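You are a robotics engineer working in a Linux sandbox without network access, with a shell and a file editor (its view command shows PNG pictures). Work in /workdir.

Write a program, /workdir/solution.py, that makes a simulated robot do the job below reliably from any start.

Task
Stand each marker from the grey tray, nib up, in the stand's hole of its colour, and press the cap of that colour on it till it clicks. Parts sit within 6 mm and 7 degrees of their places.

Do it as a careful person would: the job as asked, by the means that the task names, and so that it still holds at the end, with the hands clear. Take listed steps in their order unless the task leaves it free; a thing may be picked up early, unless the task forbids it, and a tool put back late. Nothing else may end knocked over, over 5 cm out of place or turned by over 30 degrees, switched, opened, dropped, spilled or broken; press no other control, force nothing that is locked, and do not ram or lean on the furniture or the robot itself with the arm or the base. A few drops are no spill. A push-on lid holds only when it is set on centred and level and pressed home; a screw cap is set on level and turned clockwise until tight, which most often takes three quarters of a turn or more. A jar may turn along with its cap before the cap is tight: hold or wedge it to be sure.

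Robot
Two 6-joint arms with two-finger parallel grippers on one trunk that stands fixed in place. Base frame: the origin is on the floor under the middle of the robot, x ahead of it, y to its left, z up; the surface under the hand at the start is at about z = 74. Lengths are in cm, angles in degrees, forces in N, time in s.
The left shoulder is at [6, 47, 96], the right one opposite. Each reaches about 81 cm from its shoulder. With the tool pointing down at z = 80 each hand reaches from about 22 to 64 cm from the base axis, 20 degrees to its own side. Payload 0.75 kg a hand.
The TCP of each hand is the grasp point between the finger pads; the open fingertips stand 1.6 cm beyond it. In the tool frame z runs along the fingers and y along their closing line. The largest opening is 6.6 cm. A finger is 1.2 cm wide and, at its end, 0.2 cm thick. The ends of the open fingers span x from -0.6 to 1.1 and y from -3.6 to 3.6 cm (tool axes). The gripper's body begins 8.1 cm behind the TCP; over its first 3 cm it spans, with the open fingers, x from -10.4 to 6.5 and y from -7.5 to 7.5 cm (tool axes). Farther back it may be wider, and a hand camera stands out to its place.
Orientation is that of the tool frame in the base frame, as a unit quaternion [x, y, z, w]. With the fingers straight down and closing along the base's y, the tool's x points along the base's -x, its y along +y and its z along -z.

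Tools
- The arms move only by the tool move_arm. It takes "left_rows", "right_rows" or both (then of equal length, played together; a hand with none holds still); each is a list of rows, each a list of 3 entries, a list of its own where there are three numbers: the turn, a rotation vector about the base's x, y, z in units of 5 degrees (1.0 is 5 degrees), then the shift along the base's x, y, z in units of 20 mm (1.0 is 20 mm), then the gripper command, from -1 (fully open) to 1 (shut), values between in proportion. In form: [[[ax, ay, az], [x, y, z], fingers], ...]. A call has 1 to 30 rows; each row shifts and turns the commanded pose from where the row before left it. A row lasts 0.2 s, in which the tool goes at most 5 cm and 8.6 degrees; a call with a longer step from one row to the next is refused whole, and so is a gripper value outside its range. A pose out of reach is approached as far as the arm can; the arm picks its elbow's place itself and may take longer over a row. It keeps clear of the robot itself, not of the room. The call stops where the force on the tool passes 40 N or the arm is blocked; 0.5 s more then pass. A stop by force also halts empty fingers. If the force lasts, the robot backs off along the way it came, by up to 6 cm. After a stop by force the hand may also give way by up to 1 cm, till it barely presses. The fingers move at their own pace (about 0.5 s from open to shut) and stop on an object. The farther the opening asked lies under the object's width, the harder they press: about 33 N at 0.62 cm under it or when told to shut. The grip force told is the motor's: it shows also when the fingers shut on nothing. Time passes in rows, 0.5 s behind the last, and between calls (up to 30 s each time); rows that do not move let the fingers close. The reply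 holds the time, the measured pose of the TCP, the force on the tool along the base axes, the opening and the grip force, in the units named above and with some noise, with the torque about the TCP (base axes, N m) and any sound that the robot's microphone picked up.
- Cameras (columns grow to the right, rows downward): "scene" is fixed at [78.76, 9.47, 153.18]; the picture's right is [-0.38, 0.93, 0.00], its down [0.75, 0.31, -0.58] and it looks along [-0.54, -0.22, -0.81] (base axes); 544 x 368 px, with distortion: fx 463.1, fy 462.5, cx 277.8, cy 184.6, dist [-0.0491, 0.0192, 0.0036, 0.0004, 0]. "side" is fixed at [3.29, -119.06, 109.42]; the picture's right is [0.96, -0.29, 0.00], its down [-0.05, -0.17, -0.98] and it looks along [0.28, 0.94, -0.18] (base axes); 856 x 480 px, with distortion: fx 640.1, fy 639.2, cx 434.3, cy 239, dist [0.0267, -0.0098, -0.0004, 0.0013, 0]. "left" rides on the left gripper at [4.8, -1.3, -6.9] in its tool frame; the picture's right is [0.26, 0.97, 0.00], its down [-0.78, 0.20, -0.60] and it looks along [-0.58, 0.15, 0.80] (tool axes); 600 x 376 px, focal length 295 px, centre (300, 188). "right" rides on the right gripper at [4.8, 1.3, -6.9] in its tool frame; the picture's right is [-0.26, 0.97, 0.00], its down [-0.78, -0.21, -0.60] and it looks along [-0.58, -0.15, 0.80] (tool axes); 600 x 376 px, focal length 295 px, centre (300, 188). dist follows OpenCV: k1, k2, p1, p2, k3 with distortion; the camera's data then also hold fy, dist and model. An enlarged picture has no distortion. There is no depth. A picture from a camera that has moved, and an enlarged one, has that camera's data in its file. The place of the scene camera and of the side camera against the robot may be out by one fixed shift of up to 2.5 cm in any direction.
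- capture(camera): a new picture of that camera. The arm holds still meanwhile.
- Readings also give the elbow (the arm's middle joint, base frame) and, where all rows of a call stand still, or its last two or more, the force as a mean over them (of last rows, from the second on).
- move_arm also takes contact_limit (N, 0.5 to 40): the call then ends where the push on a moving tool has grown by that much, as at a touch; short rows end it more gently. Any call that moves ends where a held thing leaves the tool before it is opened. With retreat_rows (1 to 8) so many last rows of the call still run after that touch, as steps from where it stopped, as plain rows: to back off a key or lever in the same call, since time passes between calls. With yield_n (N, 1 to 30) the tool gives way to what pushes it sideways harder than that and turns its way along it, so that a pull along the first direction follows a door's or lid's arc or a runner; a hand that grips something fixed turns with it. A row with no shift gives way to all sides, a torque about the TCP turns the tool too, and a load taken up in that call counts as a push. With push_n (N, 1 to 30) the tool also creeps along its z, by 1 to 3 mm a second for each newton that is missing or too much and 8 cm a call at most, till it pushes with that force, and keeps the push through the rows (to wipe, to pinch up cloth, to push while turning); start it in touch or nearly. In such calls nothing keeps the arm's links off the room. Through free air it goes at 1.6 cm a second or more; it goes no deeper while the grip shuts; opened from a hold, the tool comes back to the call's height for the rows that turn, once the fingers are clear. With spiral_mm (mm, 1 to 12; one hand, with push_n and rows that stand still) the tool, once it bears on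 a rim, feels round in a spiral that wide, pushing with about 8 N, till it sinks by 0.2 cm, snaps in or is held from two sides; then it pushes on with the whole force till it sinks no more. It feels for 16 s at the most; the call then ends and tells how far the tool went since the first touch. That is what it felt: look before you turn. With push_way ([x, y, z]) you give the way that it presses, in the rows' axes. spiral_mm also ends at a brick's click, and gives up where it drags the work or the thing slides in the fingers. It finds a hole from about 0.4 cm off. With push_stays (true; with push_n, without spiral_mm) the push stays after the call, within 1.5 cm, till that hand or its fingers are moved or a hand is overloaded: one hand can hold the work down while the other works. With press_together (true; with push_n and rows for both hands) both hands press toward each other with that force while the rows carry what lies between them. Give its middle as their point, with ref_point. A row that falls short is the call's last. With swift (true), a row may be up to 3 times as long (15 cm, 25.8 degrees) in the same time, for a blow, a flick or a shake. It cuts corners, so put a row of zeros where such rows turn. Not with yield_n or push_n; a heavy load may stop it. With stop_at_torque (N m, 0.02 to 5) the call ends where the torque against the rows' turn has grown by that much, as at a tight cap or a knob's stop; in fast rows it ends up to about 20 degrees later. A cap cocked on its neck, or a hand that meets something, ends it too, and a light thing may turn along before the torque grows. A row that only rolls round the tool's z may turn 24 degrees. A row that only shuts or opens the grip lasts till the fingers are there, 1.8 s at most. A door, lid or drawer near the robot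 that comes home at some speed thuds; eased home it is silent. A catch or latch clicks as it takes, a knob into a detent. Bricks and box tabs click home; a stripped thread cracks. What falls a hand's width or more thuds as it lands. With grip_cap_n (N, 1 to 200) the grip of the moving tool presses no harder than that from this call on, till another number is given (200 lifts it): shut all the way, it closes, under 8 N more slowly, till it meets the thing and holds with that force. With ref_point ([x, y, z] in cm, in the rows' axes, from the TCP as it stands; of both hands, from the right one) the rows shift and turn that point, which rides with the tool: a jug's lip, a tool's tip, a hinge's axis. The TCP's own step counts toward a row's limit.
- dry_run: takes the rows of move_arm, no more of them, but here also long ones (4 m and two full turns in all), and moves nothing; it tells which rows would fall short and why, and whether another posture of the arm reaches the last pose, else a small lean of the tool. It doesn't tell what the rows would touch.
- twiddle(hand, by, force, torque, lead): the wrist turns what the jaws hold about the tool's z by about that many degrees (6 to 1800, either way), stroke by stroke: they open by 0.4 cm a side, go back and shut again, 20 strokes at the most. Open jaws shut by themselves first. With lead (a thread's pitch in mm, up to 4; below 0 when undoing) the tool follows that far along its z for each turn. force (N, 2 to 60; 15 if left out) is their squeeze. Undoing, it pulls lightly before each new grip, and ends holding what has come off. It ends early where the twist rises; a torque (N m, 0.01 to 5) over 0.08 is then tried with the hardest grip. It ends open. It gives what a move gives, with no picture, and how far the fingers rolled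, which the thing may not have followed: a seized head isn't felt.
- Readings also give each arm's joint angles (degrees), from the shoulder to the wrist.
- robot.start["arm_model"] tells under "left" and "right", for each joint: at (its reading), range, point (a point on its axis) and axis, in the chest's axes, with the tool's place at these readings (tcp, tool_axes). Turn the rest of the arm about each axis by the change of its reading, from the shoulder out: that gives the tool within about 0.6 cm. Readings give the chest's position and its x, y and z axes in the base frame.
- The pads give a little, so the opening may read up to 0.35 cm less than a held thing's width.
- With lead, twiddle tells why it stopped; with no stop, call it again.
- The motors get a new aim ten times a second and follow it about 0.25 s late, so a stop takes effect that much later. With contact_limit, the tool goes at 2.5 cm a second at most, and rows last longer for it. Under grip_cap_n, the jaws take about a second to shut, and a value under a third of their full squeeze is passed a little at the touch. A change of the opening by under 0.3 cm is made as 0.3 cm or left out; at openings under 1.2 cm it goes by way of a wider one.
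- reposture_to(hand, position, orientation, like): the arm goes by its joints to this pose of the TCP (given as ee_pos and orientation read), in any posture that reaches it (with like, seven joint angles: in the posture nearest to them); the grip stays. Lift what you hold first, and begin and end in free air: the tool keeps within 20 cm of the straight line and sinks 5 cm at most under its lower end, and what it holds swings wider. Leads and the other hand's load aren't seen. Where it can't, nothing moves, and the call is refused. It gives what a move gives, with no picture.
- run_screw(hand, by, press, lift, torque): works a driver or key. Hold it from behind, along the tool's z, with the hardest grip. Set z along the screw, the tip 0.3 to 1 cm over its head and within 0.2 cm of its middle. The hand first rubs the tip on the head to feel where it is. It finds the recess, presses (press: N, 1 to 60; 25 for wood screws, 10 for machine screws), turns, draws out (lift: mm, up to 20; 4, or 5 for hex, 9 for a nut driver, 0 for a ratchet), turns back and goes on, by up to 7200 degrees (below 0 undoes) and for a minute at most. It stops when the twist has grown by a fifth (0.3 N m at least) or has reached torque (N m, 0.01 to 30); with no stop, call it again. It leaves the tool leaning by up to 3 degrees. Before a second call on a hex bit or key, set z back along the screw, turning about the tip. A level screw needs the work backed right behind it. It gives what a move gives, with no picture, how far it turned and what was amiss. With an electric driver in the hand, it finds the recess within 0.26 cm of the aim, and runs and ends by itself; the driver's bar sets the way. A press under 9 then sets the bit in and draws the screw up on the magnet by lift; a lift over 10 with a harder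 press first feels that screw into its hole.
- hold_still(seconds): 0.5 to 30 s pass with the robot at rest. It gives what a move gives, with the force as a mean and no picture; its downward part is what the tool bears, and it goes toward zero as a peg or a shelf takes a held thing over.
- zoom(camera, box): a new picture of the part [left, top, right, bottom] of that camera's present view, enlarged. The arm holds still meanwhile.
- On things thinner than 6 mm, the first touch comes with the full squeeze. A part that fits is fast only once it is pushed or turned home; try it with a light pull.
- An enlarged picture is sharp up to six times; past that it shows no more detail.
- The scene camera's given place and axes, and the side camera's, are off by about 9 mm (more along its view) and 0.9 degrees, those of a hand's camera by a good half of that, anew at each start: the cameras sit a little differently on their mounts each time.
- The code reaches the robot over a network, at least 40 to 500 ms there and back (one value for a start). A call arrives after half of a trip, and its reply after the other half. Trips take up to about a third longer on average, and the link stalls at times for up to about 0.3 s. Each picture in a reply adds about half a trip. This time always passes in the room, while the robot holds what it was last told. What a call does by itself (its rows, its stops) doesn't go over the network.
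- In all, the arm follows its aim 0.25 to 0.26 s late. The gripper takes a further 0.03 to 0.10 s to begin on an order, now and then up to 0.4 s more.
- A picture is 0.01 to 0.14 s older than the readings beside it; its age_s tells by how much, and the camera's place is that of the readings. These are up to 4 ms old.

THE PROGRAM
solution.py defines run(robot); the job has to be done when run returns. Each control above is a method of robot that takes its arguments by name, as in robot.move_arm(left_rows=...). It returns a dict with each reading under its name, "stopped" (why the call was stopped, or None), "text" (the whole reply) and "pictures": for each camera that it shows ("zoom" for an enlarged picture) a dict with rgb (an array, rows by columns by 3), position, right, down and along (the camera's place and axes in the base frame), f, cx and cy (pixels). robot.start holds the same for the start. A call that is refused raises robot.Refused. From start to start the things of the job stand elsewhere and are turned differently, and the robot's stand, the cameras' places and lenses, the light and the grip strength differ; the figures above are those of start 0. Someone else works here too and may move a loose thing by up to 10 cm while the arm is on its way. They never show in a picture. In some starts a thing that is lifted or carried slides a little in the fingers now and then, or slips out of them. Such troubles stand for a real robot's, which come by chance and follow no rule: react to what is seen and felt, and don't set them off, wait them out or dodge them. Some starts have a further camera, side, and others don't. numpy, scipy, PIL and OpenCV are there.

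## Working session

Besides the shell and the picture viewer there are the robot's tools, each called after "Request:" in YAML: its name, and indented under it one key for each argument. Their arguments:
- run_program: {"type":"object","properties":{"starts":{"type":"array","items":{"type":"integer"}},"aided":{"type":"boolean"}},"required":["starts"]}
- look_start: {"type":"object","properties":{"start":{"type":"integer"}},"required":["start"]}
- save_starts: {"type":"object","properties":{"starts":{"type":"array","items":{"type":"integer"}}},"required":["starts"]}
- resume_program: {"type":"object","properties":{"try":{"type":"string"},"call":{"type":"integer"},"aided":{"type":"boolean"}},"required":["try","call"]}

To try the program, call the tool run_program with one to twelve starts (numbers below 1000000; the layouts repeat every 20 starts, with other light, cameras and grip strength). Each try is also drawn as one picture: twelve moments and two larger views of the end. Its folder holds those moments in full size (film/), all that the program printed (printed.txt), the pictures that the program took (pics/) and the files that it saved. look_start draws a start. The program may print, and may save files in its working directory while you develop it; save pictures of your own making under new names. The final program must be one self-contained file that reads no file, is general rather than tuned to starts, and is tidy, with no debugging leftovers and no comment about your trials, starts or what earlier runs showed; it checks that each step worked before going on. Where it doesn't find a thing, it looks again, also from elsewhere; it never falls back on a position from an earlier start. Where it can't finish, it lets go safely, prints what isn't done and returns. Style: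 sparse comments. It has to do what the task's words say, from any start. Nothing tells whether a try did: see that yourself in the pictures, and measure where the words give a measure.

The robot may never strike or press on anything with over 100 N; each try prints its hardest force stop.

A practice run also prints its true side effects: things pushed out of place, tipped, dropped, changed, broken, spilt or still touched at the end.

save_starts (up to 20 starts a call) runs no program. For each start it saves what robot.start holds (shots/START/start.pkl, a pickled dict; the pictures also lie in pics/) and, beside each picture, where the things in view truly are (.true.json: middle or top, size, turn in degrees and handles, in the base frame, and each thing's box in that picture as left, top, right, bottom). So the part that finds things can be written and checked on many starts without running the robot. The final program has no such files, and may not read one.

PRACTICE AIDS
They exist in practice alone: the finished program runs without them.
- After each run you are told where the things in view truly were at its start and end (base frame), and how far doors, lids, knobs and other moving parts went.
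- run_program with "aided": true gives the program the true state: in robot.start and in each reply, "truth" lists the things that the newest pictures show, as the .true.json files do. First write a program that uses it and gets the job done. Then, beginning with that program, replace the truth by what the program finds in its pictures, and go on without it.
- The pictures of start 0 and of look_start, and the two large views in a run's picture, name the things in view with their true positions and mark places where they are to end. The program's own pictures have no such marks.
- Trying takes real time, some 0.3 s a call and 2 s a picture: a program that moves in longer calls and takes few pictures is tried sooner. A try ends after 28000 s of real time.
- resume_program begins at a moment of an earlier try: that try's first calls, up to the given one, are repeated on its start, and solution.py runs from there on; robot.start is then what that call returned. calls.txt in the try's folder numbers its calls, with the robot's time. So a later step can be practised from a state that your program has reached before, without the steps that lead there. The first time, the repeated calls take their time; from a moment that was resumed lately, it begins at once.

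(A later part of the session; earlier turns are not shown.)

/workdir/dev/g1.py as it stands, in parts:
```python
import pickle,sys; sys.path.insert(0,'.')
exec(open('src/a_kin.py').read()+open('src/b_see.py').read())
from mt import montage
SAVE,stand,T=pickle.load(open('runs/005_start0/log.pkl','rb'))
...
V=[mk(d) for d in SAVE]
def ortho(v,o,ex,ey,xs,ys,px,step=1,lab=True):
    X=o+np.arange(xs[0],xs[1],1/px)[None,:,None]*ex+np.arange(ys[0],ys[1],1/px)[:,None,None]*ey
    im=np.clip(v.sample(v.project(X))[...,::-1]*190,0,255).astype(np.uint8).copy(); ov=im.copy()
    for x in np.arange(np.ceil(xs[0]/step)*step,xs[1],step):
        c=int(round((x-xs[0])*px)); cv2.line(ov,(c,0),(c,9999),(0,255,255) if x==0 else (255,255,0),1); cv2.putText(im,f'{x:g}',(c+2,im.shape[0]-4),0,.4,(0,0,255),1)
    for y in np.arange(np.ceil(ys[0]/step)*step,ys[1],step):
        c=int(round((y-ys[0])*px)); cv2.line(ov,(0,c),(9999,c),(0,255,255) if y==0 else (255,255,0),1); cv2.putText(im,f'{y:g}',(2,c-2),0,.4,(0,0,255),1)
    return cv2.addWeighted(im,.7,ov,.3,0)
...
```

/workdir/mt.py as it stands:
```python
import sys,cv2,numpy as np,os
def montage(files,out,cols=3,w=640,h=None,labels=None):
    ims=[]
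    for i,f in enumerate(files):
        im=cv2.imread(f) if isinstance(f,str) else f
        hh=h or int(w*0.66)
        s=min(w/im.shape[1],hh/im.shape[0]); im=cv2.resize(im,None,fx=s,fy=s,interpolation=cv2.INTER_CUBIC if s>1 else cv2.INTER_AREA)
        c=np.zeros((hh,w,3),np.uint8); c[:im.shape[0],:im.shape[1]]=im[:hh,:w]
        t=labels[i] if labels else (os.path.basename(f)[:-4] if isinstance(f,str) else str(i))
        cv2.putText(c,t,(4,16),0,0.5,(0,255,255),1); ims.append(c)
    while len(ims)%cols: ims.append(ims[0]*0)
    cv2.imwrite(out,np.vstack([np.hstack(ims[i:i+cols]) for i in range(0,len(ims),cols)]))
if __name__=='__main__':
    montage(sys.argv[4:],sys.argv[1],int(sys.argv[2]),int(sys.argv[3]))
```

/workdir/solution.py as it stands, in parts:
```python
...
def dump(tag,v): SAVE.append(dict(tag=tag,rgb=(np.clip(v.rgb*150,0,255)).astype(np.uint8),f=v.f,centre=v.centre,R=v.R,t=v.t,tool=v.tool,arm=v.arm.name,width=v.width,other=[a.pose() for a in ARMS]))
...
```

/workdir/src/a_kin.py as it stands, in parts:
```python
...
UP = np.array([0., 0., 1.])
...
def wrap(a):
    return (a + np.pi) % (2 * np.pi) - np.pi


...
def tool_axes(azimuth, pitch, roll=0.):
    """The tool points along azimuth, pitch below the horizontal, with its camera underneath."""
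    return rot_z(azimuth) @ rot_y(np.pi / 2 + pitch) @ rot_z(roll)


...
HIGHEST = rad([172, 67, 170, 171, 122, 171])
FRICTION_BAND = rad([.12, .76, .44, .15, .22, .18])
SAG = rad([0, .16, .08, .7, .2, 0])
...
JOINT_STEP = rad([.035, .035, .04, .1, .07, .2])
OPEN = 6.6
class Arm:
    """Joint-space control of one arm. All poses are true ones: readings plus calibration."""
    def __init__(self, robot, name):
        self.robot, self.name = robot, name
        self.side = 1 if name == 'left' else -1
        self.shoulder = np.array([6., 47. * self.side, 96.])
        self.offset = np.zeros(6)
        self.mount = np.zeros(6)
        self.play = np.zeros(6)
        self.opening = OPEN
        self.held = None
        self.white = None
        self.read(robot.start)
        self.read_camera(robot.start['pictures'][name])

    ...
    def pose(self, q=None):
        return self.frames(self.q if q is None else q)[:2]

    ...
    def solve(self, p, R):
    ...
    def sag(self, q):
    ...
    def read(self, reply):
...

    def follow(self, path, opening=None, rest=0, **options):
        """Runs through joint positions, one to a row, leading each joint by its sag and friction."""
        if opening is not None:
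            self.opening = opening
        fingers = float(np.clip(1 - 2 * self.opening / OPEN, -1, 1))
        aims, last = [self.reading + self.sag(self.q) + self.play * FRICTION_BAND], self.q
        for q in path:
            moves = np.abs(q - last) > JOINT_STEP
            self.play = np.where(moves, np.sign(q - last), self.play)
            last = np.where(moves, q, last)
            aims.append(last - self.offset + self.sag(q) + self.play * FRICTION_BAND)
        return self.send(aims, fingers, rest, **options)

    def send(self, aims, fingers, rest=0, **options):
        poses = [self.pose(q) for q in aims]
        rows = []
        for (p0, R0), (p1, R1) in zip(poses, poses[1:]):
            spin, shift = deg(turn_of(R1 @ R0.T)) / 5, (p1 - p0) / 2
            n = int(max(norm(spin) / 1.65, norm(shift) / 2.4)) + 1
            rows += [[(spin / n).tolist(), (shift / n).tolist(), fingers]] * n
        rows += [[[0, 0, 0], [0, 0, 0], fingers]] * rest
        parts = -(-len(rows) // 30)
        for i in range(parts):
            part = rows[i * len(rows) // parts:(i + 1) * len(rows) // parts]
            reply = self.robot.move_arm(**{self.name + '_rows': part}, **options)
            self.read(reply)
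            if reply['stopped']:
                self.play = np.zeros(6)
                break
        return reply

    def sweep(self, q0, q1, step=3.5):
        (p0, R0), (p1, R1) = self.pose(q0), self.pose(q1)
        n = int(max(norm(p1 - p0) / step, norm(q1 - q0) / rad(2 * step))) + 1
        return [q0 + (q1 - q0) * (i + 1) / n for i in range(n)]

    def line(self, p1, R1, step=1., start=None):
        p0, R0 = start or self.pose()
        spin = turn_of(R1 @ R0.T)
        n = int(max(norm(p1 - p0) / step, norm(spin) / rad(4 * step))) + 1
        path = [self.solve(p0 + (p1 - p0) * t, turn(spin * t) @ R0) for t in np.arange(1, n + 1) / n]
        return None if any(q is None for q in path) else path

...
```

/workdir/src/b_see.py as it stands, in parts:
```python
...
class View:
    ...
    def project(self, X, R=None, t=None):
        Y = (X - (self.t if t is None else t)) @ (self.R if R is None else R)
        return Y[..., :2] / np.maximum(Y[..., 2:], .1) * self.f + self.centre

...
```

View /workdir/view/a.png

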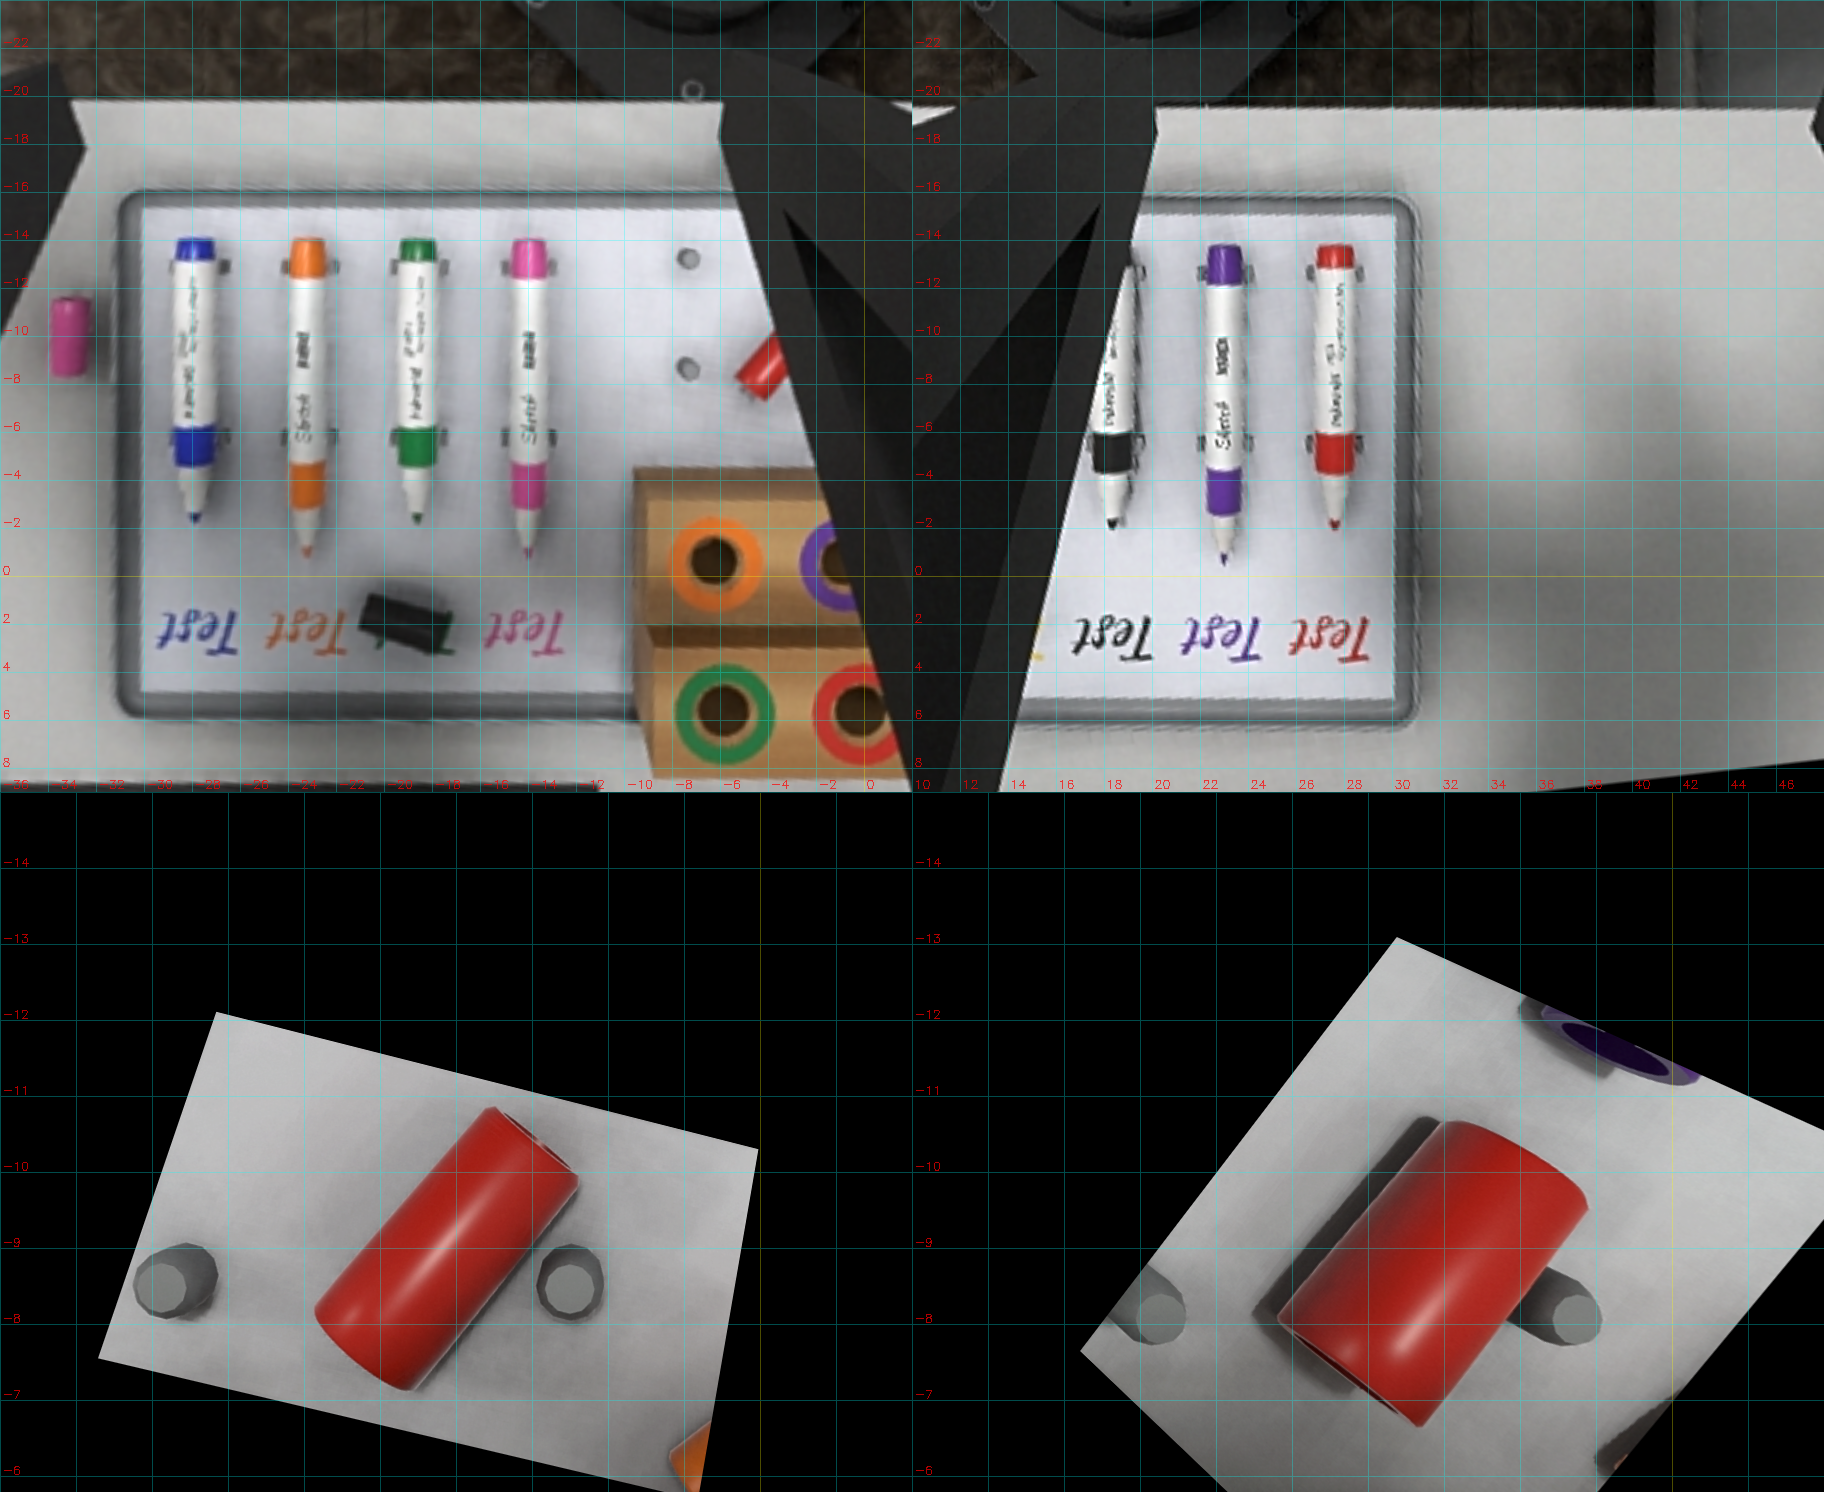

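```bash
cd /workdir && python3 - <<'E'
s=open('src/a_kin.py').read()
a=s.index("    def follow(self"); b=s.index("    def send(self")
s=s[:a]+'''    def follow(self, path, opening=None, rest=2, **options):
        """Runs through joint positions, one to a row. Each joint is led by its friction and let go at the end."""
        if opening is not None:
            self.opening = opening
        fingers = float(np.clip(1 - 2 * self.opening / OPEN, -1, 1))
        last, way = self.q, np.zeros(6)
        aims = [self.reading + self.sag(last)]
        for q in path:
            moves = np.abs(q - last) > JOINT_STEP
            way, last = np.where(moves, np.sign(q - last), way), np.where(moves, q, last)
            aims.append(last - self.offset + self.sag(q) + way * FRICTION_BAND)
        return self.send(aims + aims[-1:] * rest + [aims[-1] - way * FRICTION_BAND], fingers, **options)

'''+s[b:]
s=s.replace("def send(self, aims, fingers, rest=0, **options)","def send(self, aims, fingers, **options)").replace("        rows += [[[0, 0, 0], [0, 0, 0], fingers]] * rest\n","").replace("                self.play = np.zeros(6)\n","").replace("        self.play = np.zeros(6)\n","")
open('src/a_kin.py','w').write(s)
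E
cat > dev/p5.py <<'E'
import pickle,time
np.set_printoptions(precision=2,suppress=True,linewidth=190)
def run(robot):
    arms=[Arm(robot,'left'),Arm(robot,'right')]; rng=np.random.default_rng(1); LOG=[]
    def rec(a,tag,q,path):
        q0=a.q; last=q0; way=np.zeros(6)
        for x in path:
            m=np.abs(x-last)>JOINT_STEP; way,last=np.where(m,np.sign(x-last),way),np.where(m,x,last)
        r=a.follow(path); LOG.append(dict(arm=a.name,tag=tag,q0=q0,tgt=q,last=last,way=way,q=a.q,t=r['time'],err=a.pose()[0]-a.pose(q)[0],f=a.force))
        if r['stopped']: print(r['stopped'])
    for a in arms:
        q=a.solve(np.array([28,40*a.side,100.]),tool_axes(0,rad(90))); rec(a,'big',q,a.sweep(a.q,q))
    for a in arms:
        n=0
        while n<10:
            if n<5: p=np.array([rng.uniform(32,48),a.side*rng.uniform(0,35),rng.uniform(88,92)]); R=tool_axes(rng.uniform(-1,1),rad(rng.uniform(80,110)))
            else: p=np.array([rng.uniform(42,54),a.side*rng.uniform(-8,12),rng.uniform(94,98)]); R=tool_axes(-a.side*rad(rng.uniform(5,35)),rad(rng.uniform(0,25)))
            q=a.solve(p,R); q2=a.solve(p-4*UP,R)
            if q is None or q2 is None: continue
            n+=1
            rec(a,'big',q,a.sweep(a.q,q))
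            for i in range(3): rec(a,f'c{i}',q,[q])
            q0=a.q; r=robot.hold_still(seconds=4); a.read(r); LOG.append(dict(arm=a.name,tag='hold',q0=q0,tgt=q,last=q0,way=0*q,q=a.q,t=r['time'],err=a.pose()[0]-p,f=a.force))
            rec(a,'down',q2,a.line(p-4*UP,R,.8))
            for i in range(2): rec(a,f'd{i}',q2,[q2])
            rec(a,'up',q,a.line(p,R,1.))
        q=a.solve(np.array([28,40*a.side,104.]),tool_axes(0,rad(90))); rec(a,'big',q,a.sweep(a.q,q))
    pickle.dump(LOG,open('log.pkl','wb'))
E
cat src/a_kin.py src/b_see.py dev/p5.py > solution.py
```

```text
(no output)
```

Request:
run_program:
  starts: [0,3]
  aided: true

```text
start 0: the program ran to its end; ended at 395 s after 184 calls; force stops 0; side effects: none; picture: runs/006_start0/film.png
truly, at the start (base frame, cm): yellow sketch marker middle [42.2, 7.5, 75.1], turned -90.0 degrees; pink sketch marker middle [42.2, -20.5, 75.1], turned -90.0 degrees; purple sketch marker middle [42.2, 16.5, 75.1], turned -90.0 degrees; orange sketch marker middle [42.2, -29.5, 75.1], turned -90.0 degrees; black whiteboard marker middle [41.5, 12.0, 75.2], turned -90.0 degrees; blue whiteboard marker middle [41.5, -34.0, 75.2], turned -90.0 degrees; red whiteboard marker middle [41.5, 21.0, 75.2], turned -90.0 degrees; green whiteboard marker middle [41.5, -25.0, 75.2], turned -90.0 degrees; black cap middle [51.3, -25.6, 75.2], turned -107.0 degrees; blue cap middle [32.0, -10.7, 74.8], turned 111.0 degrees; red cap middle [40.5, -10.5, 75.2], turned 140.0 degrees; green cap middle [51.2, 6.9, 75.2], turned 95.0 degrees; yellow cap middle [32.6, -7.3, 74.7], turned 83.0 degrees; pink cap middle [39.8, -39.3, 74.7], turned -6.0 degrees; purple cap middle [36.6, -7.3, 75.1], turned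 140.0 degrees; orange cap middle [42.8, -6.1, 75.1], turned 124.0 degrees
truly, at the end (base frame, cm): yellow sketch marker middle [42.2, 7.5, 75.1], turned -90.0 degrees; pink sketch marker middle [42.2, -20.5, 75.1], turned -90.0 degrees; purple sketch marker middle [42.2, 16.5, 75.1], turned -90.0 degrees; orange sketch marker middle [42.2, -29.5, 75.1], turned -90.0 degrees; black whiteboard marker middle [41.5, 12.0, 75.2], turned -90.0 degrees; blue whiteboard marker middle [41.5, -34.0, 75.2], turned -90.0 degrees; red whiteboard marker middle [41.5, 21.0, 75.2], turned -90.0 degrees; green whiteboard marker middle [41.5, -25.0, 75.2], turned -90.0 degrees; black cap middle [51.3, -25.6, 75.2], turned -107.0 degrees; blue cap middle [32.0, -10.7, 74.8], turned 111.0 degrees; red cap middle [40.5, -10.5, 75.2], turned 140.0 degrees; green cap middle [51.2, 6.9, 75.2], turned 95.0 degrees; yellow cap middle [32.6, -7.3, 74.7], turned 83.0 degrees; pink cap middle [39.8, -39.3, 74.7], turned -6.0 degrees; purple cap middle [36.6, -7.3, 75.1], turned 140.0 degrees; orange cap middle [42.8, -6.1, 75.1], turned 124.0 degrees

start 3: the program ran to its end; ended at 446 s after 184 calls; force stops 0; side effects: none; picture: runs/006_start3/film.png
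truly, at the start (base frame, cm): yellow sketch marker middle [45.2, 7.7, 75.1], turned -102.0 degrees; pink sketch marker middle [39.4, -19.7, 75.1], turned -102.0 degrees; purple sketch marker middle [47.1, 16.5, 75.1], turned -102.0 degrees; orange sketch marker middle [37.5, -28.5, 75.1], turned -102.0 degrees; black whiteboard marker middle [45.4, 12.2, 75.2], turned -102.0 degrees; blue whiteboard marker middle [35.8, -32.8, 75.2], turned -102.0 degrees; red whiteboard marker middle [47.3, 21.0, 75.2], turned -102.0 degrees; green whiteboard marker middle [37.7, -24.0, 75.2], turned -102.0 degrees; black cap middle [35.0, -7.8, 75.2], turned -75.0 degrees; blue cap middle [38.4, 5.3, 75.2], turned -170.0 degrees; red cap middle [32.8, -1.6, 74.8], turned 157.0 degrees; green cap middle [34.3, 21.3, 74.8], turned -173.0 degrees; yellow cap middle [31.8, 5.4, 74.7], turned 42.0 degrees; pink cap middle [38.8, -1.6, 75.1], turned 89.0 degrees; purple cap middle [45.8, -24.8, 75.1], turned -30.0 degrees; orange cap middle [32.6, 12.5, 74.7], turned -71.0 degrees
truly, at the end (base frame, cm): yellow sketch marker middle [45.2, 7.7, 75.1], turned -102.0 degrees; pink sketch marker middle [39.4, -19.7, 75.1], turned -102.0 degrees; purple sketch marker middle [47.1, 16.5, 75.1], turned -102.0 degrees; orange sketch marker middle [37.5, -28.5, 75.1], turned -102.0 degrees; black whiteboard marker middle [45.4, 12.2, 75.2], turned -102.0 degrees; blue whiteboard marker middle [35.8, -32.8, 75.2], turned -102.0 degrees; red whiteboard marker middle [47.3, 21.0, 75.2], turned -102.0 degrees; green whiteboard marker middle [37.7, -24.0, 75.2], turned -102.0 degrees; black cap middle [35.0, -7.8, 75.2], turned -75.0 degrees; blue cap middle [38.4, 5.3, 75.2], turned -170.0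 degrees; red cap middle [32.8, -1.6, 74.8], turned 157.0 degrees; green cap middle [34.3, 21.3, 74.8], turned -173.0 degrees; yellow cap middle [31.8, 5.4, 74.7], turned 42.0 degrees; pink cap middle [38.8, -1.6, 75.1], turned 89.0 degrees; purple cap middle [45.8, -24.8, 75.1], turned -30.0 degrees; orange cap middle [32.6, 12.5, 74.7], turned -71.0 degrees
```

```bash
cd /workdir && cat > dev/s1.py <<'E'
import pickle,numpy as np,sys
np.set_printoptions(precision=2,suppress=True,linewidth=190)
for f in sys.argv[1:]:
    L=pickle.load(open(f+'/log.pkl','rb'))
    for arm in ('left','right'):
        print(f,arm)
        for tag in dict.fromkeys(l['tag'] for l in L):
            S=[l for l in L if l['tag']==tag and l['arm']==arm]
            e=np.array([np.linalg.norm(l['err']) for l in S])*10; je=np.degrees([l['q']-l['last'] for l in S]); w=np.array([l['way'] for l in S])
            over=(je*w).sum(0)/np.maximum(np.abs(w).sum(0),1)
            print(f'{tag:5s} mm mean {e.mean():.1f} max {e.max():.1f} rms',np.sqrt((je**2).mean(0)),'over',over,'mean',je.mean(0))
E
python3 dev/s1.py runs/006_start0 runs/006_start3
```

```text
runs/006_start0 left
big   mm mean 2.3 max 4.6 rms [0.1  0.24 0.3  0.27 0.26 0.33] over [-0.02 -0.08  0.   -0.02  0.08 -0.04] mean [-0.02 -0.1  -0.01 -0.05 -0.05 -0.03]
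c0    mm mean 1.6 max 3.0 rms [0.08 0.22 0.3  0.31 0.19 0.35] over [0.08 0.08 0.24 0.1  0.08 0.15] mean [-0.01 -0.01  0.1   0.09  0.02 -0.06]
c1    mm mean 1.3 max 2.4 rms [0.05 0.23 0.2  0.22 0.24 0.27] over [0.05 0.1  0.17 0.2  0.19 0.3 ] mean [ 0.01 -0.02 -0.02 -0.08 -0.    0.11]
c2    mm mean 1.3 max 2.2 rms [0.06 0.13 0.15 0.19 0.19 0.2 ] over [0.05 0.01 0.06 0.15 0.21 0.19] mean [-0.01  0.04  0.02  0.02  0.02 -0.08]
hold  mm mean 1.1 max 2.3 rms [0.01 0.03 0.1  0.03 0.05 0.03] over [0. 0. 0. 0. 0. 0.] mean [-0.   -0.01 -0.07 -0.02  0.02  0.01]
down  mm mean 1.6 max 3.7 rms [0.07 0.18 0.18 0.35 0.19 0.4 ] over [ 0.06 -0.   -0.03 -0.12 -0.   -0.3 ] mean [ 0.01 -0.   -0.03 -0.16 -0.06  0.18]
d0    mm mean 1.3 max 2.6 rms [0.06 0.12 0.11 0.37 0.19 0.41] over [0.02 0.04 0.1  0.4  0.13 0.25] mean [ 0.01  0.05 -0.01  0.2  -0.01 -0.13]
d1    mm mean 1.6 max 3.0 rms [0.05 0.13 0.21 0.12 0.18 0.24] over [0.06 0.01 0.2  0.12 0.07 0.22] mean [-0.02  0.04  0.03 -0.05  0.02 -0.04]
up    mm mean 2.2 max 4.8 rms [0.05 0.18 0.28 0.34 0.22 0.37] over [ 0.03 -0.08  0.12 -0.14  0.11  0.01] mean [ 0.    0.08 -0.04  0.1   0.04 -0.01]
runs/006_start0 right
big   mm mean 2.0 max 4.3 rms [0.11 0.27 0.31 0.23 0.23 0.24] over [ 0.06  0.04  0.15 -0.02  0.01 -0.06] mean [-0.02 -0.12  0.12  0.04  0.03 -0.01]
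c0    mm mean 1.6 max 3.1 rms [0.08 0.26 0.19 0.25 0.13 0.3 ] over [0.05 0.08 0.14 0.09 0.05 0.17] mean [ 0.01  0.09 -0.08 -0.03 -0.03 -0.04]
c1    mm mean 1.6 max 2.7 rms [0.06 0.23 0.15 0.2  0.17 0.25] over [-0.    0.12  0.1   0.01  0.11  0.03] mean [-0.   -0.07 -0.    0.05  0.01 -0.07]
c2    mm mean 1.4 max 2.2 rms [0.04 0.22 0.19 0.25 0.19 0.33] over [0.01 0.15 0.09 0.16 0.08 0.26] mean [ 0.01  0.13 -0.07 -0.09  0.08  0.13]
hold  mm mean 1.3 max 2.0 rms [0.02 0.04 0.09 0.04 0.09 0.03] over [0. 0. 0. 0. 0. 0.] mean [-0.   -0.03  0.02 -0.02 -0.02  0.  ]
down  mm mean 1.5 max 3.3 rms [0.05 0.17 0.27 0.17 0.14 0.25] over [ 0.04  0.05  0.11  0.01  0.03 -0.12] mean [-0.01  0.05 -0.07  0.07 -0.02 -0.08]
d0    mm mean 1.7 max 5.5 rms [0.08 0.08 0.27 0.23 0.14 0.21] over [0.01 0.03 0.17 0.15 0.1  0.11] mean [ 0.03 -0.03  0.01  0.06 -0.05  0.01]
d1    mm mean 1.4 max 4.3 rms [0.06 0.04 0.24 0.25 0.11 0.29] over [ 0.05 -0.01  0.2  -0.09  0.13 -0.09] mean [-0.    0.01 -0.01  0.01  0.07 -0.1 ]
up    mm mean 1.6 max 2.4 rms [0.04 0.12 0.23 0.47 0.14 0.5 ] over [ 0.01  0.    0.06 -0.23 -0.09 -0.18] mean [-0.01 -0.    0.03 -0.12 -0.08  0.18]
runs/006_start3 left
big   mm mean 2.2 max 3.9 rms [0.18 0.25 0.25 0.3  0.19 0.4 ] over [ 0.04 -0.08  0.05  0.08  0.11 -0.17] mean [-0.04 -0.07  0.11 -0.01 -0.03  0.01]
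c0    mm mean 1.8 max 5.0 rms [0.11 0.24 0.33 0.31 0.18 0.34] over [0.06 0.14 0.28 0.22 0.13 0.29] mean [ 0.02  0.08  0.01 -0.01  0.08 -0.05]
c1    mm mean 1.8 max 3.6 rms [0.06 0.17 0.29 0.14 0.28 0.23] over [-0.02  0.06  0.23  0.09  0.18  0.24] mean [ 0.02 -0.08  0.05  0.02 -0.15  0.01]
c2    mm mean 1.4 max 2.5 rms [0.06 0.15 0.24 0.18 0.21 0.13] over [0.02 0.09 0.21 0.1  0.26 0.08] mean [ 0.    0.06 -0.09 -0.06  0.08  0.02]
hold  mm mean 1.5 max 2.3 rms [0.02 0.04 0.09 0.06 0.04 0.05] over [0. 0. 0. 0. 0. 0.] mean [-0.   -0.02 -0.03  0.03  0.   -0.02]
down  mm mean 1.4 max 2.3 rms [0.08 0.16 0.26 0.22 0.27 0.31] over [ 0.    0.01  0.05 -0.13  0.06 -0.18] mean [-0.02  0.01 -0.06 -0.09  0.03  0.16]
d0    mm mean 1.8 max 5.0 rms [0.05 0.21 0.17 0.17 0.13 0.32] over [-0.02  0.08  0.1   0.23  0.08  0.24] mean [-0.03  0.03  0.02  0.09  0.05 -0.08]
d1    mm mean 1.5 max 3.8 rms [0.08 0.15 0.2  0.26 0.15 0.3 ] over [0.02 0.13 0.1  0.23 0.07 0.2 ] mean [ 0.02 -0.01 -0.02 -0.1  -0.03  0.04]
up    mm mean 2.0 max 5.3 rms [0.03 0.26 0.23 0.25 0.15 0.29] over [-0.   -0.02  0.01 -0.23  0.07 -0.27] mean [-0.01  0.02 -0.04  0.19 -0.04 -0.16]
runs/006_start3 right
big   mm mean 2.5 max 5.7 rms [0.16 0.26 0.33 0.24 0.29 0.26] over [-0.04  0.06  0.16 -0.1  -0.01 -0.06] mean [ 0.08 -0.09 -0.07 -0.04 -0.    0.05]
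c0    mm mean 1.5 max 2.3 rms [0.1  0.16 0.14 0.2  0.16 0.24] over [0.05 0.1  0.03 0.09 0.09 0.16] mean [-0.04  0.01  0.01  0.06  0.05 -0.06]
c1    mm mean 2.0 max 5.1 rms [0.07 0.17 0.26 0.13 0.3  0.24] over [0.03 0.07 0.22 0.03 0.12 0.15] mean [ 0.02 -0.    0.01 -0.05 -0.1   0.06]
c2    mm mean 1.7 max 2.9 rms [0.08 0.17 0.26 0.19 0.21 0.17] over [ 0.06  0.06  0.22 -0.02  0.15  0.09] mean [-0.04  0.04  0.14 -0.07 -0.06 -0.04]
hold  mm mean 1.5 max 2.9 rms [0.01 0.05 0.09 0.05 0.08 0.02] over [0. 0. 0. 0. 0. 0.] mean [-0.   -0.04 -0.    0.   -0.01 -0.01]
down  mm mean 1.9 max 3.8 rms [0.09 0.27 0.2  0.25 0.21 0.23] over [ 0.02 -0.09 -0.03 -0.14 -0.14 -0.13] mean [ 0.05 -0.09 -0.04  0.15  0.04 -0.12]
d0    mm mean 1.3 max 2.3 rms [0.09 0.18 0.16 0.21 0.18 0.31] over [0.04 0.13 0.07 0.19 0.09 0.21] mean [ 0.01  0.05 -0.02 -0.02  0.08  0.05]
d1    mm mean 1.7 max 4.2 rms [0.08 0.21 0.24 0.23 0.12 0.23] over [ 0.02  0.08  0.12  0.12  0.17 -0.03] mean [-0.02  0.01 -0.02 -0.01  0.01  0.1 ]
up    mm mean 2.0 max 3.5 rms [0.09 0.24 0.35 0.25 0.18 0.29] over [ 0.08 -0.12  0.04  0.11 -0.06  0.09] mean [-0.02  0.12 -0.03  0.05 -0.08 -0.09]
```

```bash
cd /workdir && cat > dev/s2.py <<'E'
import pickle,numpy as np,sys
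np.set_printoptions(precision=2,suppress=True,linewidth=190)
L=sum([pickle.load(open(f+'/log.pkl','rb')) for f in sys.argv[1:]],[])
S=[l for l in L if l['tag'] in('c0','c1','c2','d0','d1')]
D=np.degrees
for j in range(6):
    z=[D(l['q'][j]-l['q0'][j]) for l in S if l['way'][j]==0]
    m=np.array([(abs(D(l['last'][j]-l['q0'][j])),D(l['q'][j]-l['q0'][j])*l['way'][j]) for l in S if l['way'][j]!=0])
    print(j,'still n',len(z),'rms',np.std(z).round(3),'moved',len(m),'fit',np.polyfit(m[:,0],m[:,1],1),'res',np.std(m[:,1]-np.polyval(np.polyfit(m[:,0],m[:,1],1),m[:,0])).round(3),'pct',np.percentile(m[:,1]-m[:,0],[5,25,50,75,95]))
for l in L[2:30]: print(l['tag'],round(l['t'],1),'cmd',D(l['last']-l['q0']),'got',D(l['q']-l['q0']))
E
python3 dev/s2.py runs/006_start0 runs/006_start3
```

```text
0 still n 69 rms 0.028 moved 131 fit [ 1.49 -0.01] res 0.076 pct [-0.08 -0.03  0.02  0.09  0.17]
1 still n 50 rms 0.022 moved 150 fit [ 1.59 -0.03] res 0.175 pct [-0.17 -0.06  0.02  0.18  0.48]
2 still n 45 rms 0.053 moved 155 fit [1.21 0.11] res 0.194 pct [-0.13  0.01  0.15  0.26  0.5 ]
3 still n 91 rms 0.148 moved 109 fit [1.24 0.05] res 0.246 pct [-0.25 -0.04  0.11  0.28  0.58]
4 still n 60 rms 0.104 moved 140 fit [1.33 0.05] res 0.173 pct [-0.13 -0.01  0.11  0.22  0.44]
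5 still n 97 rms 0.194 moved 103 fit [ 1.61 -0.06] res 0.271 pct [-0.34  0.01  0.14  0.37  0.74]
big 9.9 cmd [ -4.36  33.43 -13.6    0.67 -20.2  -56.3 ] got [ -4.2   33.58 -13.81   0.7  -19.96 -56.39]
c0 11.2 cmd [-0.16 -0.14  0.21  0.   -0.24  0.  ] got [-0.18 -0.48  0.37  0.05 -0.06  0.02]
c1 12.6 cmd [ 0.    0.34 -0.17  0.   -0.18  0.  ] got [-0.01  0.77 -0.47 -0.04 -0.14  0.  ]
c2 14.0 cmd [ 0.   -0.43  0.3   0.    0.    0.  ] got [ 0.   -0.38  0.22  0.03 -0.09 -0.01]
hold 18.6 cmd [0. 0. 0. 0. 0. 0.] got [-0.01 -0.01  0.   -0.01  0.01 -0.  ]
down 20.9 cmd [ 0.04  4.41  2.77  0.   -7.1   0.  ] got [ 0.    4.43  2.87 -0.03 -7.11 -0.02]
d0 22.3 cmd [ 0.04  0.   -0.1   0.    0.    0.  ] got [ 0.04  0.03 -0.25  0.03 -0.09 -0.05]
d1 23.7 cmd [ 0.   -0.05  0.15  0.    0.1   0.  ] got [ 0.02 -0.26  0.57  0.02  0.01 -0.06]
up 25.8 cmd [ 0.   -4.23 -3.11  0.    7.22  0.21] got [-0.02 -4.1  -3.42 -0.01  7.29  0.37]
big 28.2 cmd [-9.57 -4.12  4.11  6.4  -6.78 32.25] got [-9.55 -4.41  4.49  6.44 -6.71 32.12]
c0 29.6 cmd [ 0.    0.29 -0.39  0.   -0.07  0.  ] got [-0.03  0.83 -0.85  0.15  0.01 -0.17]
c1 30.9 cmd [ 0.   -0.55  0.46 -0.18 -0.08  0.29] got [ 0.01 -1.09  0.91 -0.51 -0.6   0.61]
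c2 32.3 cmd [ 0.    0.55 -0.45  0.33  0.52 -0.32] got [-0.02  0.92 -0.65  0.48  0.98 -0.7 ]
hold 36.8 cmd [0. 0. 0. 0. 0. 0.] got [ 0.   -0.02 -0.07 -0.01 -0.01  0.  ]
down 39.1 cmd [ 0.    4.16  3.21  0.77 -7.85 -0.96] got [ 0.02  4.21  3.19  0.78 -7.77 -0.74]
d0 40.4 cmd [ 0.   -0.06  0.    0.   -0.08 -0.22] got [-0.   -0.23 -0.01 -0.18 -0.34  0.1 ]
d1 41.8 cmd [ 0.    0.17  0.    0.16  0.26 -0.32] got [-0.01  0.43 -0.05  0.28  0.36 -0.52]
up 44.0 cmd [ 0.   -4.77 -2.87 -1.03  7.28  1.53] got [ 0.04 -5.02 -3.01 -1.06  7.46  1.82]
big 46.7 cmd [ -5.11  21.29 -32.03  -6.21  17.73 -28.91] got [ -5.19  21.24 -31.96  -6.3   17.8  -29.16]
c0 48.1 cmd [ 0.08  0.05 -0.07  0.    0.    0.25] got [ 0.07  0.01 -0.01  0.21 -0.19 -0.  ]
c1 49.5 cmd [ 0.    0.04 -0.06 -0.11  0.13  0.26] got [ 0.03  0.04 -0.08 -0.03  0.39  0.46]
c2 50.8 cmd [ 0.    0.    0.    0.   -0.26 -0.21] got [-0.   -0.02  0.01 -0.08 -0.29 -0.32]
hold 55.4 cmd [0. 0. 0. 0. 0. 0.] got [ 0.01 -0.01 -0.14 -0.02  0.07  0.01]
down 57.7 cmd [ 0.    3.17  3.09  0.   -6.12  0.  ] got [ 0.01  3.1   3.33  0.01 -6.27 -0.09]
d0 59.2 cmd [-0.04  0.07 -0.24  0.    0.16  0.  ] got [ 0.    0.15 -0.38  0.01  0.2   0.43]
d1 60.6 cmd [-0.04 -0.08  0.14  0.    0.   -0.34] got [-0.09 -0.05  0.4  -0.   -0.18 -0.69]
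up 62.7 cmd [ 0.04 -3.17 -3.2   0.    6.22  0.27] got [-0.02 -2.97 -3.61  0.08  6.25  0.46]
big 65.7 cmd [-15.15  11.73 -20.98  -0.32   7.71  51.99] got [-15.18  11.48 -21.05  -0.39   8.01  51.72]
```

```bash
cd /workdir && cat > dev/s3.py <<'E'
import pickle,sys
exec(open('src/a_kin.py').read())
np.set_printoptions(precision=2,suppress=True,linewidth=190)
LOWEST=LOWEST*0-9; HIGHEST=-LOWEST
D=np.degrees
def mkarm(n):
    a=Arm.__new__(Arm); a.side=1 if n=='left' else -1; a.shoulder=np.array([6.,47.*a.side,96.]); a.offset=np.zeros(6); return a
ALL={}
for f in sys.argv[1:]:
  L=pickle.load(open(f+'/log.pkl','rb'))
  for n in('left','right'):
    a=mkarm(n); S=[l for l in L if l['arm']==n]; P=None; obs=[]
    for l in S:
        if l['tag']=='hold': continue
        a0=l['q0']+a.sag(l['q0']); rest=l['last']+a.sag(l['tgt']); pk=rest+l['way']*FRICTION_BAND
        p0,R0=a.pose(a0)
        if P is None: P,R=p0,R0
        p1,R1=a.pose(pk); true=a.solve(P+p1-p0,R1@R0.T@R)
        p1,R1=a.pose(rest); P,R=P+p1-p0,R1@R0.T@R
        obs.append((l['tag'],l['way'],D(wrap(true-l['q']-a.sag(l['q']))),l['q'],a.sag(l['q'])/np.maximum(SAG,1e-9),l['f']))
    ALL[f,n]=obs
    print(f,n)
    for j in range(6):
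        o=[x for x in obs if x[1][j]]; w=np.array([x[1][j] for x in o]); y=np.array([x[2][j] for x in o]); tq=np.array([x[4][j] for x in o])
        A=np.c_[w*0+1,w]; c=np.linalg.lstsq(A,y,rcond=None)[0]
        A2=np.c_[w*0+1,w,tq-tq.mean(),w*(abs(tq)-abs(tq).mean())]; c2=np.linalg.lstsq(A2,y,rcond=None)[0]
        print(j,c,np.std(y-A@c).round(2),c2,np.std(y-A2@c2).round(2),tq.mean().round(2),tq.std().round(2))
pickle.dump(ALL,open('dev/servo.pkl','wb'))
o=ALL[sys.argv[1],'left']
for x in o[:42]: print(f'{x[0]:5s}',' '.join(f'{"+" if w>0 else "-" if w<0 else " "}{y:6.2f} |' for w,y in zip(x[1],x[2])),D(x[3]).round())
E
python3 dev/s3.py runs/006_start0 runs/006_start3
```

```text
runs/006_start0 left
0 [0.04 0.12] 0.08 [0.04 0.12 0.   0.  ] 0.08 0.0 0.0
1 [-0.37  0.8 ] 0.18 [-0.39  0.79 -0.04  0.07] 0.12 -8.13 1.73
2 [0.08 0.38] 0.2 [ 0.08  0.38 -0.04  0.02] 0.2 -3.92 0.28
3 [0.09 0.2 ] 0.3 [0.08 0.19 0.39 0.37] 0.29 0.22 0.2
4 [-0.1   0.17] 0.23 [-0.1   0.18 -0.89  0.03] 0.17 0.14 0.17
5 [0.03 0.24] 0.3 [0.03 0.24 0.   0.  ] 0.3 0.0 0.0
runs/006_start0 right
0 [-0.05  0.12] 0.09 [-0.05  0.12  0.    0.  ] 0.09 0.0 0.0
1 [-0.13  0.73] 0.21 [-0.13  0.73 -0.05  0.07] 0.14 -7.89 1.85
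2 [-0.01  0.37] 0.2 [-0.01  0.37  0.01  0.04] 0.2 -3.82 0.4
3 [-0.09  0.22] 0.28 [-0.09  0.2   0.7   0.08] 0.24 -0.21 0.22
4 [-0.01  0.21] 0.14 [-0.01  0.21  0.11 -0.04] 0.14 0.18 0.16
5 [0.02 0.28] 0.27 [0.02 0.28 0.   0.  ] 0.27 0.0 0.0
runs/006_start3 left
0 [0.05 0.14] 0.12 [0.05 0.14 0.   0.  ] 0.12 0.0 0.0
1 [-0.34  0.77] 0.19 [-0.36  0.77 -0.01  0.08] 0.13 -8.16 1.72
2 [0.32 0.38] 0.29 [ 0.32  0.38 -0.54 -0.14] 0.25 -3.94 0.28
3 [0.26 0.2 ] 0.29 [ 0.26  0.2   0.48 -0.03] 0.27 0.22 0.21
4 [-0.06  0.2 ] 0.19 [-0.06  0.19  0.22 -0.15] 0.18 0.14 0.17
5 [-0.08  0.28] 0.31 [-0.08  0.28  0.    0.  ] 0.31 0.0 0.0
runs/006_start3 right
0 [-0.11  0.14] 0.12 [-0.11  0.14  0.    0.  ] 0.12 0.0 0.0
1 [-0.2   0.79] 0.18 [-0.22  0.78 -0.02  0.06] 0.14 -7.98 1.86
2 [0.29 0.39] 0.27 [ 0.29  0.39 -0.26 -0.11] 0.24 -3.85 0.41
3 [-0.22  0.23] 0.4 [-0.22  0.22  1.1   0.03] 0.32 -0.26 0.22
4 [-0.1   0.25] 0.27 [-0.1   0.25 -0.12  0.07] 0.27 0.19 0.17
5 [0.13 0.28] 0.39 [0.13 0.28 0.   0.  ] 0.39 0.0 0.0
big   +  0.33 | - -0.96 | + -0.01 | - -0.14 | -  0.24 | +  0.25 | [-18. -23. 125.  -0.  78. -18.]
big   - -0.23 | +  0.29 | - -0.45 | +  0.30 | - -0.01 | - -0.27 | [-22.  11. 111.   1.  58. -74.]
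c0    - -0.21 | - -0.89 | +  0.24 |    0.10 | - -0.18 |   -0.11 | [-22.  10. 112.   1.  58. -74.]
c1      -0.07 | +  0.20 | - -0.32 |    0.14 | - -0.24 |   -0.11 | [-22.  11. 111.   1.  58. -74.]
c2      -0.07 | - -1.36 | +  0.63 |    0.11 |    0.08 |   -0.11 | [-22.  10. 111.   1.  58. -74.]
down  +  0.09 | +  0.11 | +  0.62 |    0.15 | - -0.19 |   -0.10 | [-22.  15. 114.   1.  51. -74.]
d0    +  0.09 |   -0.67 | - -0.12 |    0.13 |    0.12 |   -0.05 | [-22.  15. 114.   1.  51. -74.]
d1      -0.05 | - -1.23 | +  0.33 |    0.10 | +  0.44 |    0.01 | [-22.  15. 115.   1.  51. -74.]
up      -0.03 | - -1.28 | - -0.33 |    0.10 | +  0.38 | +  0.05 | [-22.  11. 111.   1.  58. -74.]
big   - -0.10 | - -1.01 | +  0.15 | + -0.01 | - -0.12 | +  0.42 | [-32.   6. 116.   7.  51. -42.]
c0       0.05 | + -0.03 | - -0.26 |   -0.31 | - -0.21 |    0.40 | [-32.   7. 115.   7.  51. -42.]
c1       0.04 | - -1.00 | +  0.15 | - -0.13 | -  0.32 | +  0.27 | [-32.   6. 116.   7.  51. -41.]
c2       0.06 | +  0.14 | - -0.51 | +  0.02 | +  0.28 | -  0.29 | [-32.   7. 115.   7.  52. -42.]
down     0.03 | +  0.03 | +  0.55 | + -0.00 | - -0.26 | -  0.09 | [-32.  11. 118.   8.  44. -43.]
d0       0.04 | - -1.29 |    0.09 |    0.03 | -  0.00 | - -0.23 | [-32.  11. 118.   8.  44. -43.]
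d1       0.04 | + -0.04 |    0.17 | +  0.06 | +  0.33 | - -0.04 | [-32.  11. 118.   8.  44. -43.]
up       0.01 | - -1.22 | - -0.27 | - -0.20 | +  0.20 | +  0.03 | [-32.   6. 115.   7.  51. -41.]
big   - -0.12 | +  0.37 | - -0.22 | -  0.10 | +  0.03 | - -0.27 | [-37.  27.  83.   1.  69. -70.]
c0    +  0.13 | +  0.41 | - -0.28 |    0.03 |   -0.00 | +  0.35 | [-37.  27.  83.   1.  69. -70.]
c1      -0.02 | +  0.40 | - -0.26 | - -0.20 | + -0.04 | +  0.14 | [-37.  27.  83.   1.  69. -70.]
c2      -0.01 |   -0.34 |    0.16 |    0.03 | - -0.44 | - -0.11 | [-37.  27.  83.   1.  69. -70.]
down    -0.04 | +  0.50 | +  0.53 |    0.04 | - -0.38 |    0.15 | [-37.  31.  86.   1.  63. -70.]
d0    - -0.20 | +  0.41 | - -0.20 |    0.03 | +  0.02 |   -0.28 | [-37.  31.  86.   1.  63. -70.]
d1    - -0.15 | - -1.14 | +  0.41 |    0.03 |   -0.01 | - -0.11 | [-37.  31.  86.   1.  63. -71.]
up    +  0.15 | - -1.26 | - -0.15 |   -0.06 | +  0.20 | +  0.06 | [-37.  28.  83.   1.  69. -70.]
big   - -0.03 | +  0.57 | - -0.11 | - -0.31 | + -0.00 | +  0.39 | [-52.  39.  62.   1.  77. -19.]
c0       0.09 | +  0.61 | +  0.42 |   -0.33 | - -0.12 | +  0.40 | [-52.  39.  62.   1.  76. -18.]
c1    +  0.12 |   -0.13 | - -0.40 | - -0.12 | +  0.23 |    0.00 | [-52.  39.  62.   0.  77. -18.]
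c2    -  0.01 | +  0.69 | +  0.17 | + -0.22 | - -0.00 | -  0.01 | [-52.  39.  62.   1.  77. -18.]
down  +  0.25 | +  0.61 | +  0.39 | - -0.27 | - -0.01 |    0.33 | [-52.  42.  65.   1.  71. -19.]
d0    +  0.27 |   -0.12 |   -0.05 | + -0.16 |    0.10 | +  0.43 | [-52.  42.  65.   1.  71. -18.]
d1       0.14 |   -0.15 |    0.03 | - -0.34 |   -0.07 |    0.15 | [-52.  42.  65.   1.  71. -18.]
up       0.16 | - -1.09 | - -0.51 |   -0.22 | +  0.28 |    0.12 | [-52.  40.  62.   1.  77. -18.]
big   + -0.02 | - -1.24 | +  0.63 | -  0.03 | - -0.17 | - -0.36 | [-37.  39.  65. -19.  77. -88.]
c0    - -0.08 | - -1.15 | +  0.18 | - -0.05 | - -0.20 |   -0.16 | [-38.  38.  66. -19.  77. -88.]
c1    +  0.06 | +  0.47 | - -0.51 |    0.15 |    0.12 |   -0.07 | [-37.  38.  65. -19.  76. -88.]
c2    - -0.21 | +  0.45 | +  0.19 |    0.15 | +  0.22 | + -0.04 | [-37.  38.  65. -19.  77. -88.]
down    -0.09 | +  0.35 | +  0.80 | -  0.02 | - -0.29 | + -0.00 | [-37.  41.  68. -20.  71. -86.]
d0      -0.10 | - -1.24 | +  0.73 |    0.18 | - -0.32 |   -0.21 | [-37.  41.  68. -20.  71. -86.]
d1    - -0.14 | - -1.29 | - -0.22 |    0.10 |    0.00 |   -0.21 | [-37.  41.  68. -20.  71. -86.]
up    +  0.07 | - -1.12 | - -0.40 | +  0.29 | +  0.12 | - -0.31 | [-37.  38.  65. -19.  77. -88.]
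big   -  0.03 | - -1.23 | +  0.70 | +  0.08 | - -0.44 | - -0.01 | [ -57.   36.   81.   83.   42. -104.]
```

```bash
cd /workdir && cat > dev/g4.py <<'E'
exec(open('dev/g1.py').read().split("if __name__")[0])
o=stand[:3].copy(); o[2]=74.0
ex=np.array([0,1.,0]); ey=np.array([1.,0,0])
a=ortho(V[35],o,ex,ey,(-2,44),(2,30),19,2)
b=ortho(V[38],o,ex,ey,(-2,44),(2,30),19,2)
# finger sections: z, x0, x1, inner, outer, outer x0, outer x1
FINGER=np.array([[1.6,-.1,1.0,0,.2],[0,-.65,1.35,.13,.93],[-2,-1.5,1.8,.3,1.95],[-5,-2.7,3.1,.6,2.9],[-7.5,-2.1,2.1,.6,2.9]])
ims=[]
for i in (43,45,46,49,39,41):
    v=V[i]; im=np.clip(v.rgb[...,::-1]*255*1.6,0,255).astype(np.uint8).copy()
    p,R=v.tool if i>42 else v.other[1]; w=v.width if i>42 else 2.5
    for s in(1,-1):
        for z,x0,x1,a_,b_ in FINGER[:4]:
            P=np.array([[x0,s*(w/2+a_),z],[x1,s*(w/2+a_),z],[x1,s*(w/2+b_),z],[x0,s*(w/2+b_),z]])
            cv2.polylines(im,[np.int32(v.project(P@R.T+p))],True,(0,255,255),1)
    ims.append(im)
top=np.hstack([a,b]); top=np.pad(top,((0,0),(0,1800-top.shape[1]),(0,0)))
cv2.imwrite('view/a.png',np.vstack([top,np.hstack(ims[:3]),np.hstack(ims[3:])]))
E
python3 dev/g4.py
```

```text
(no output)
```

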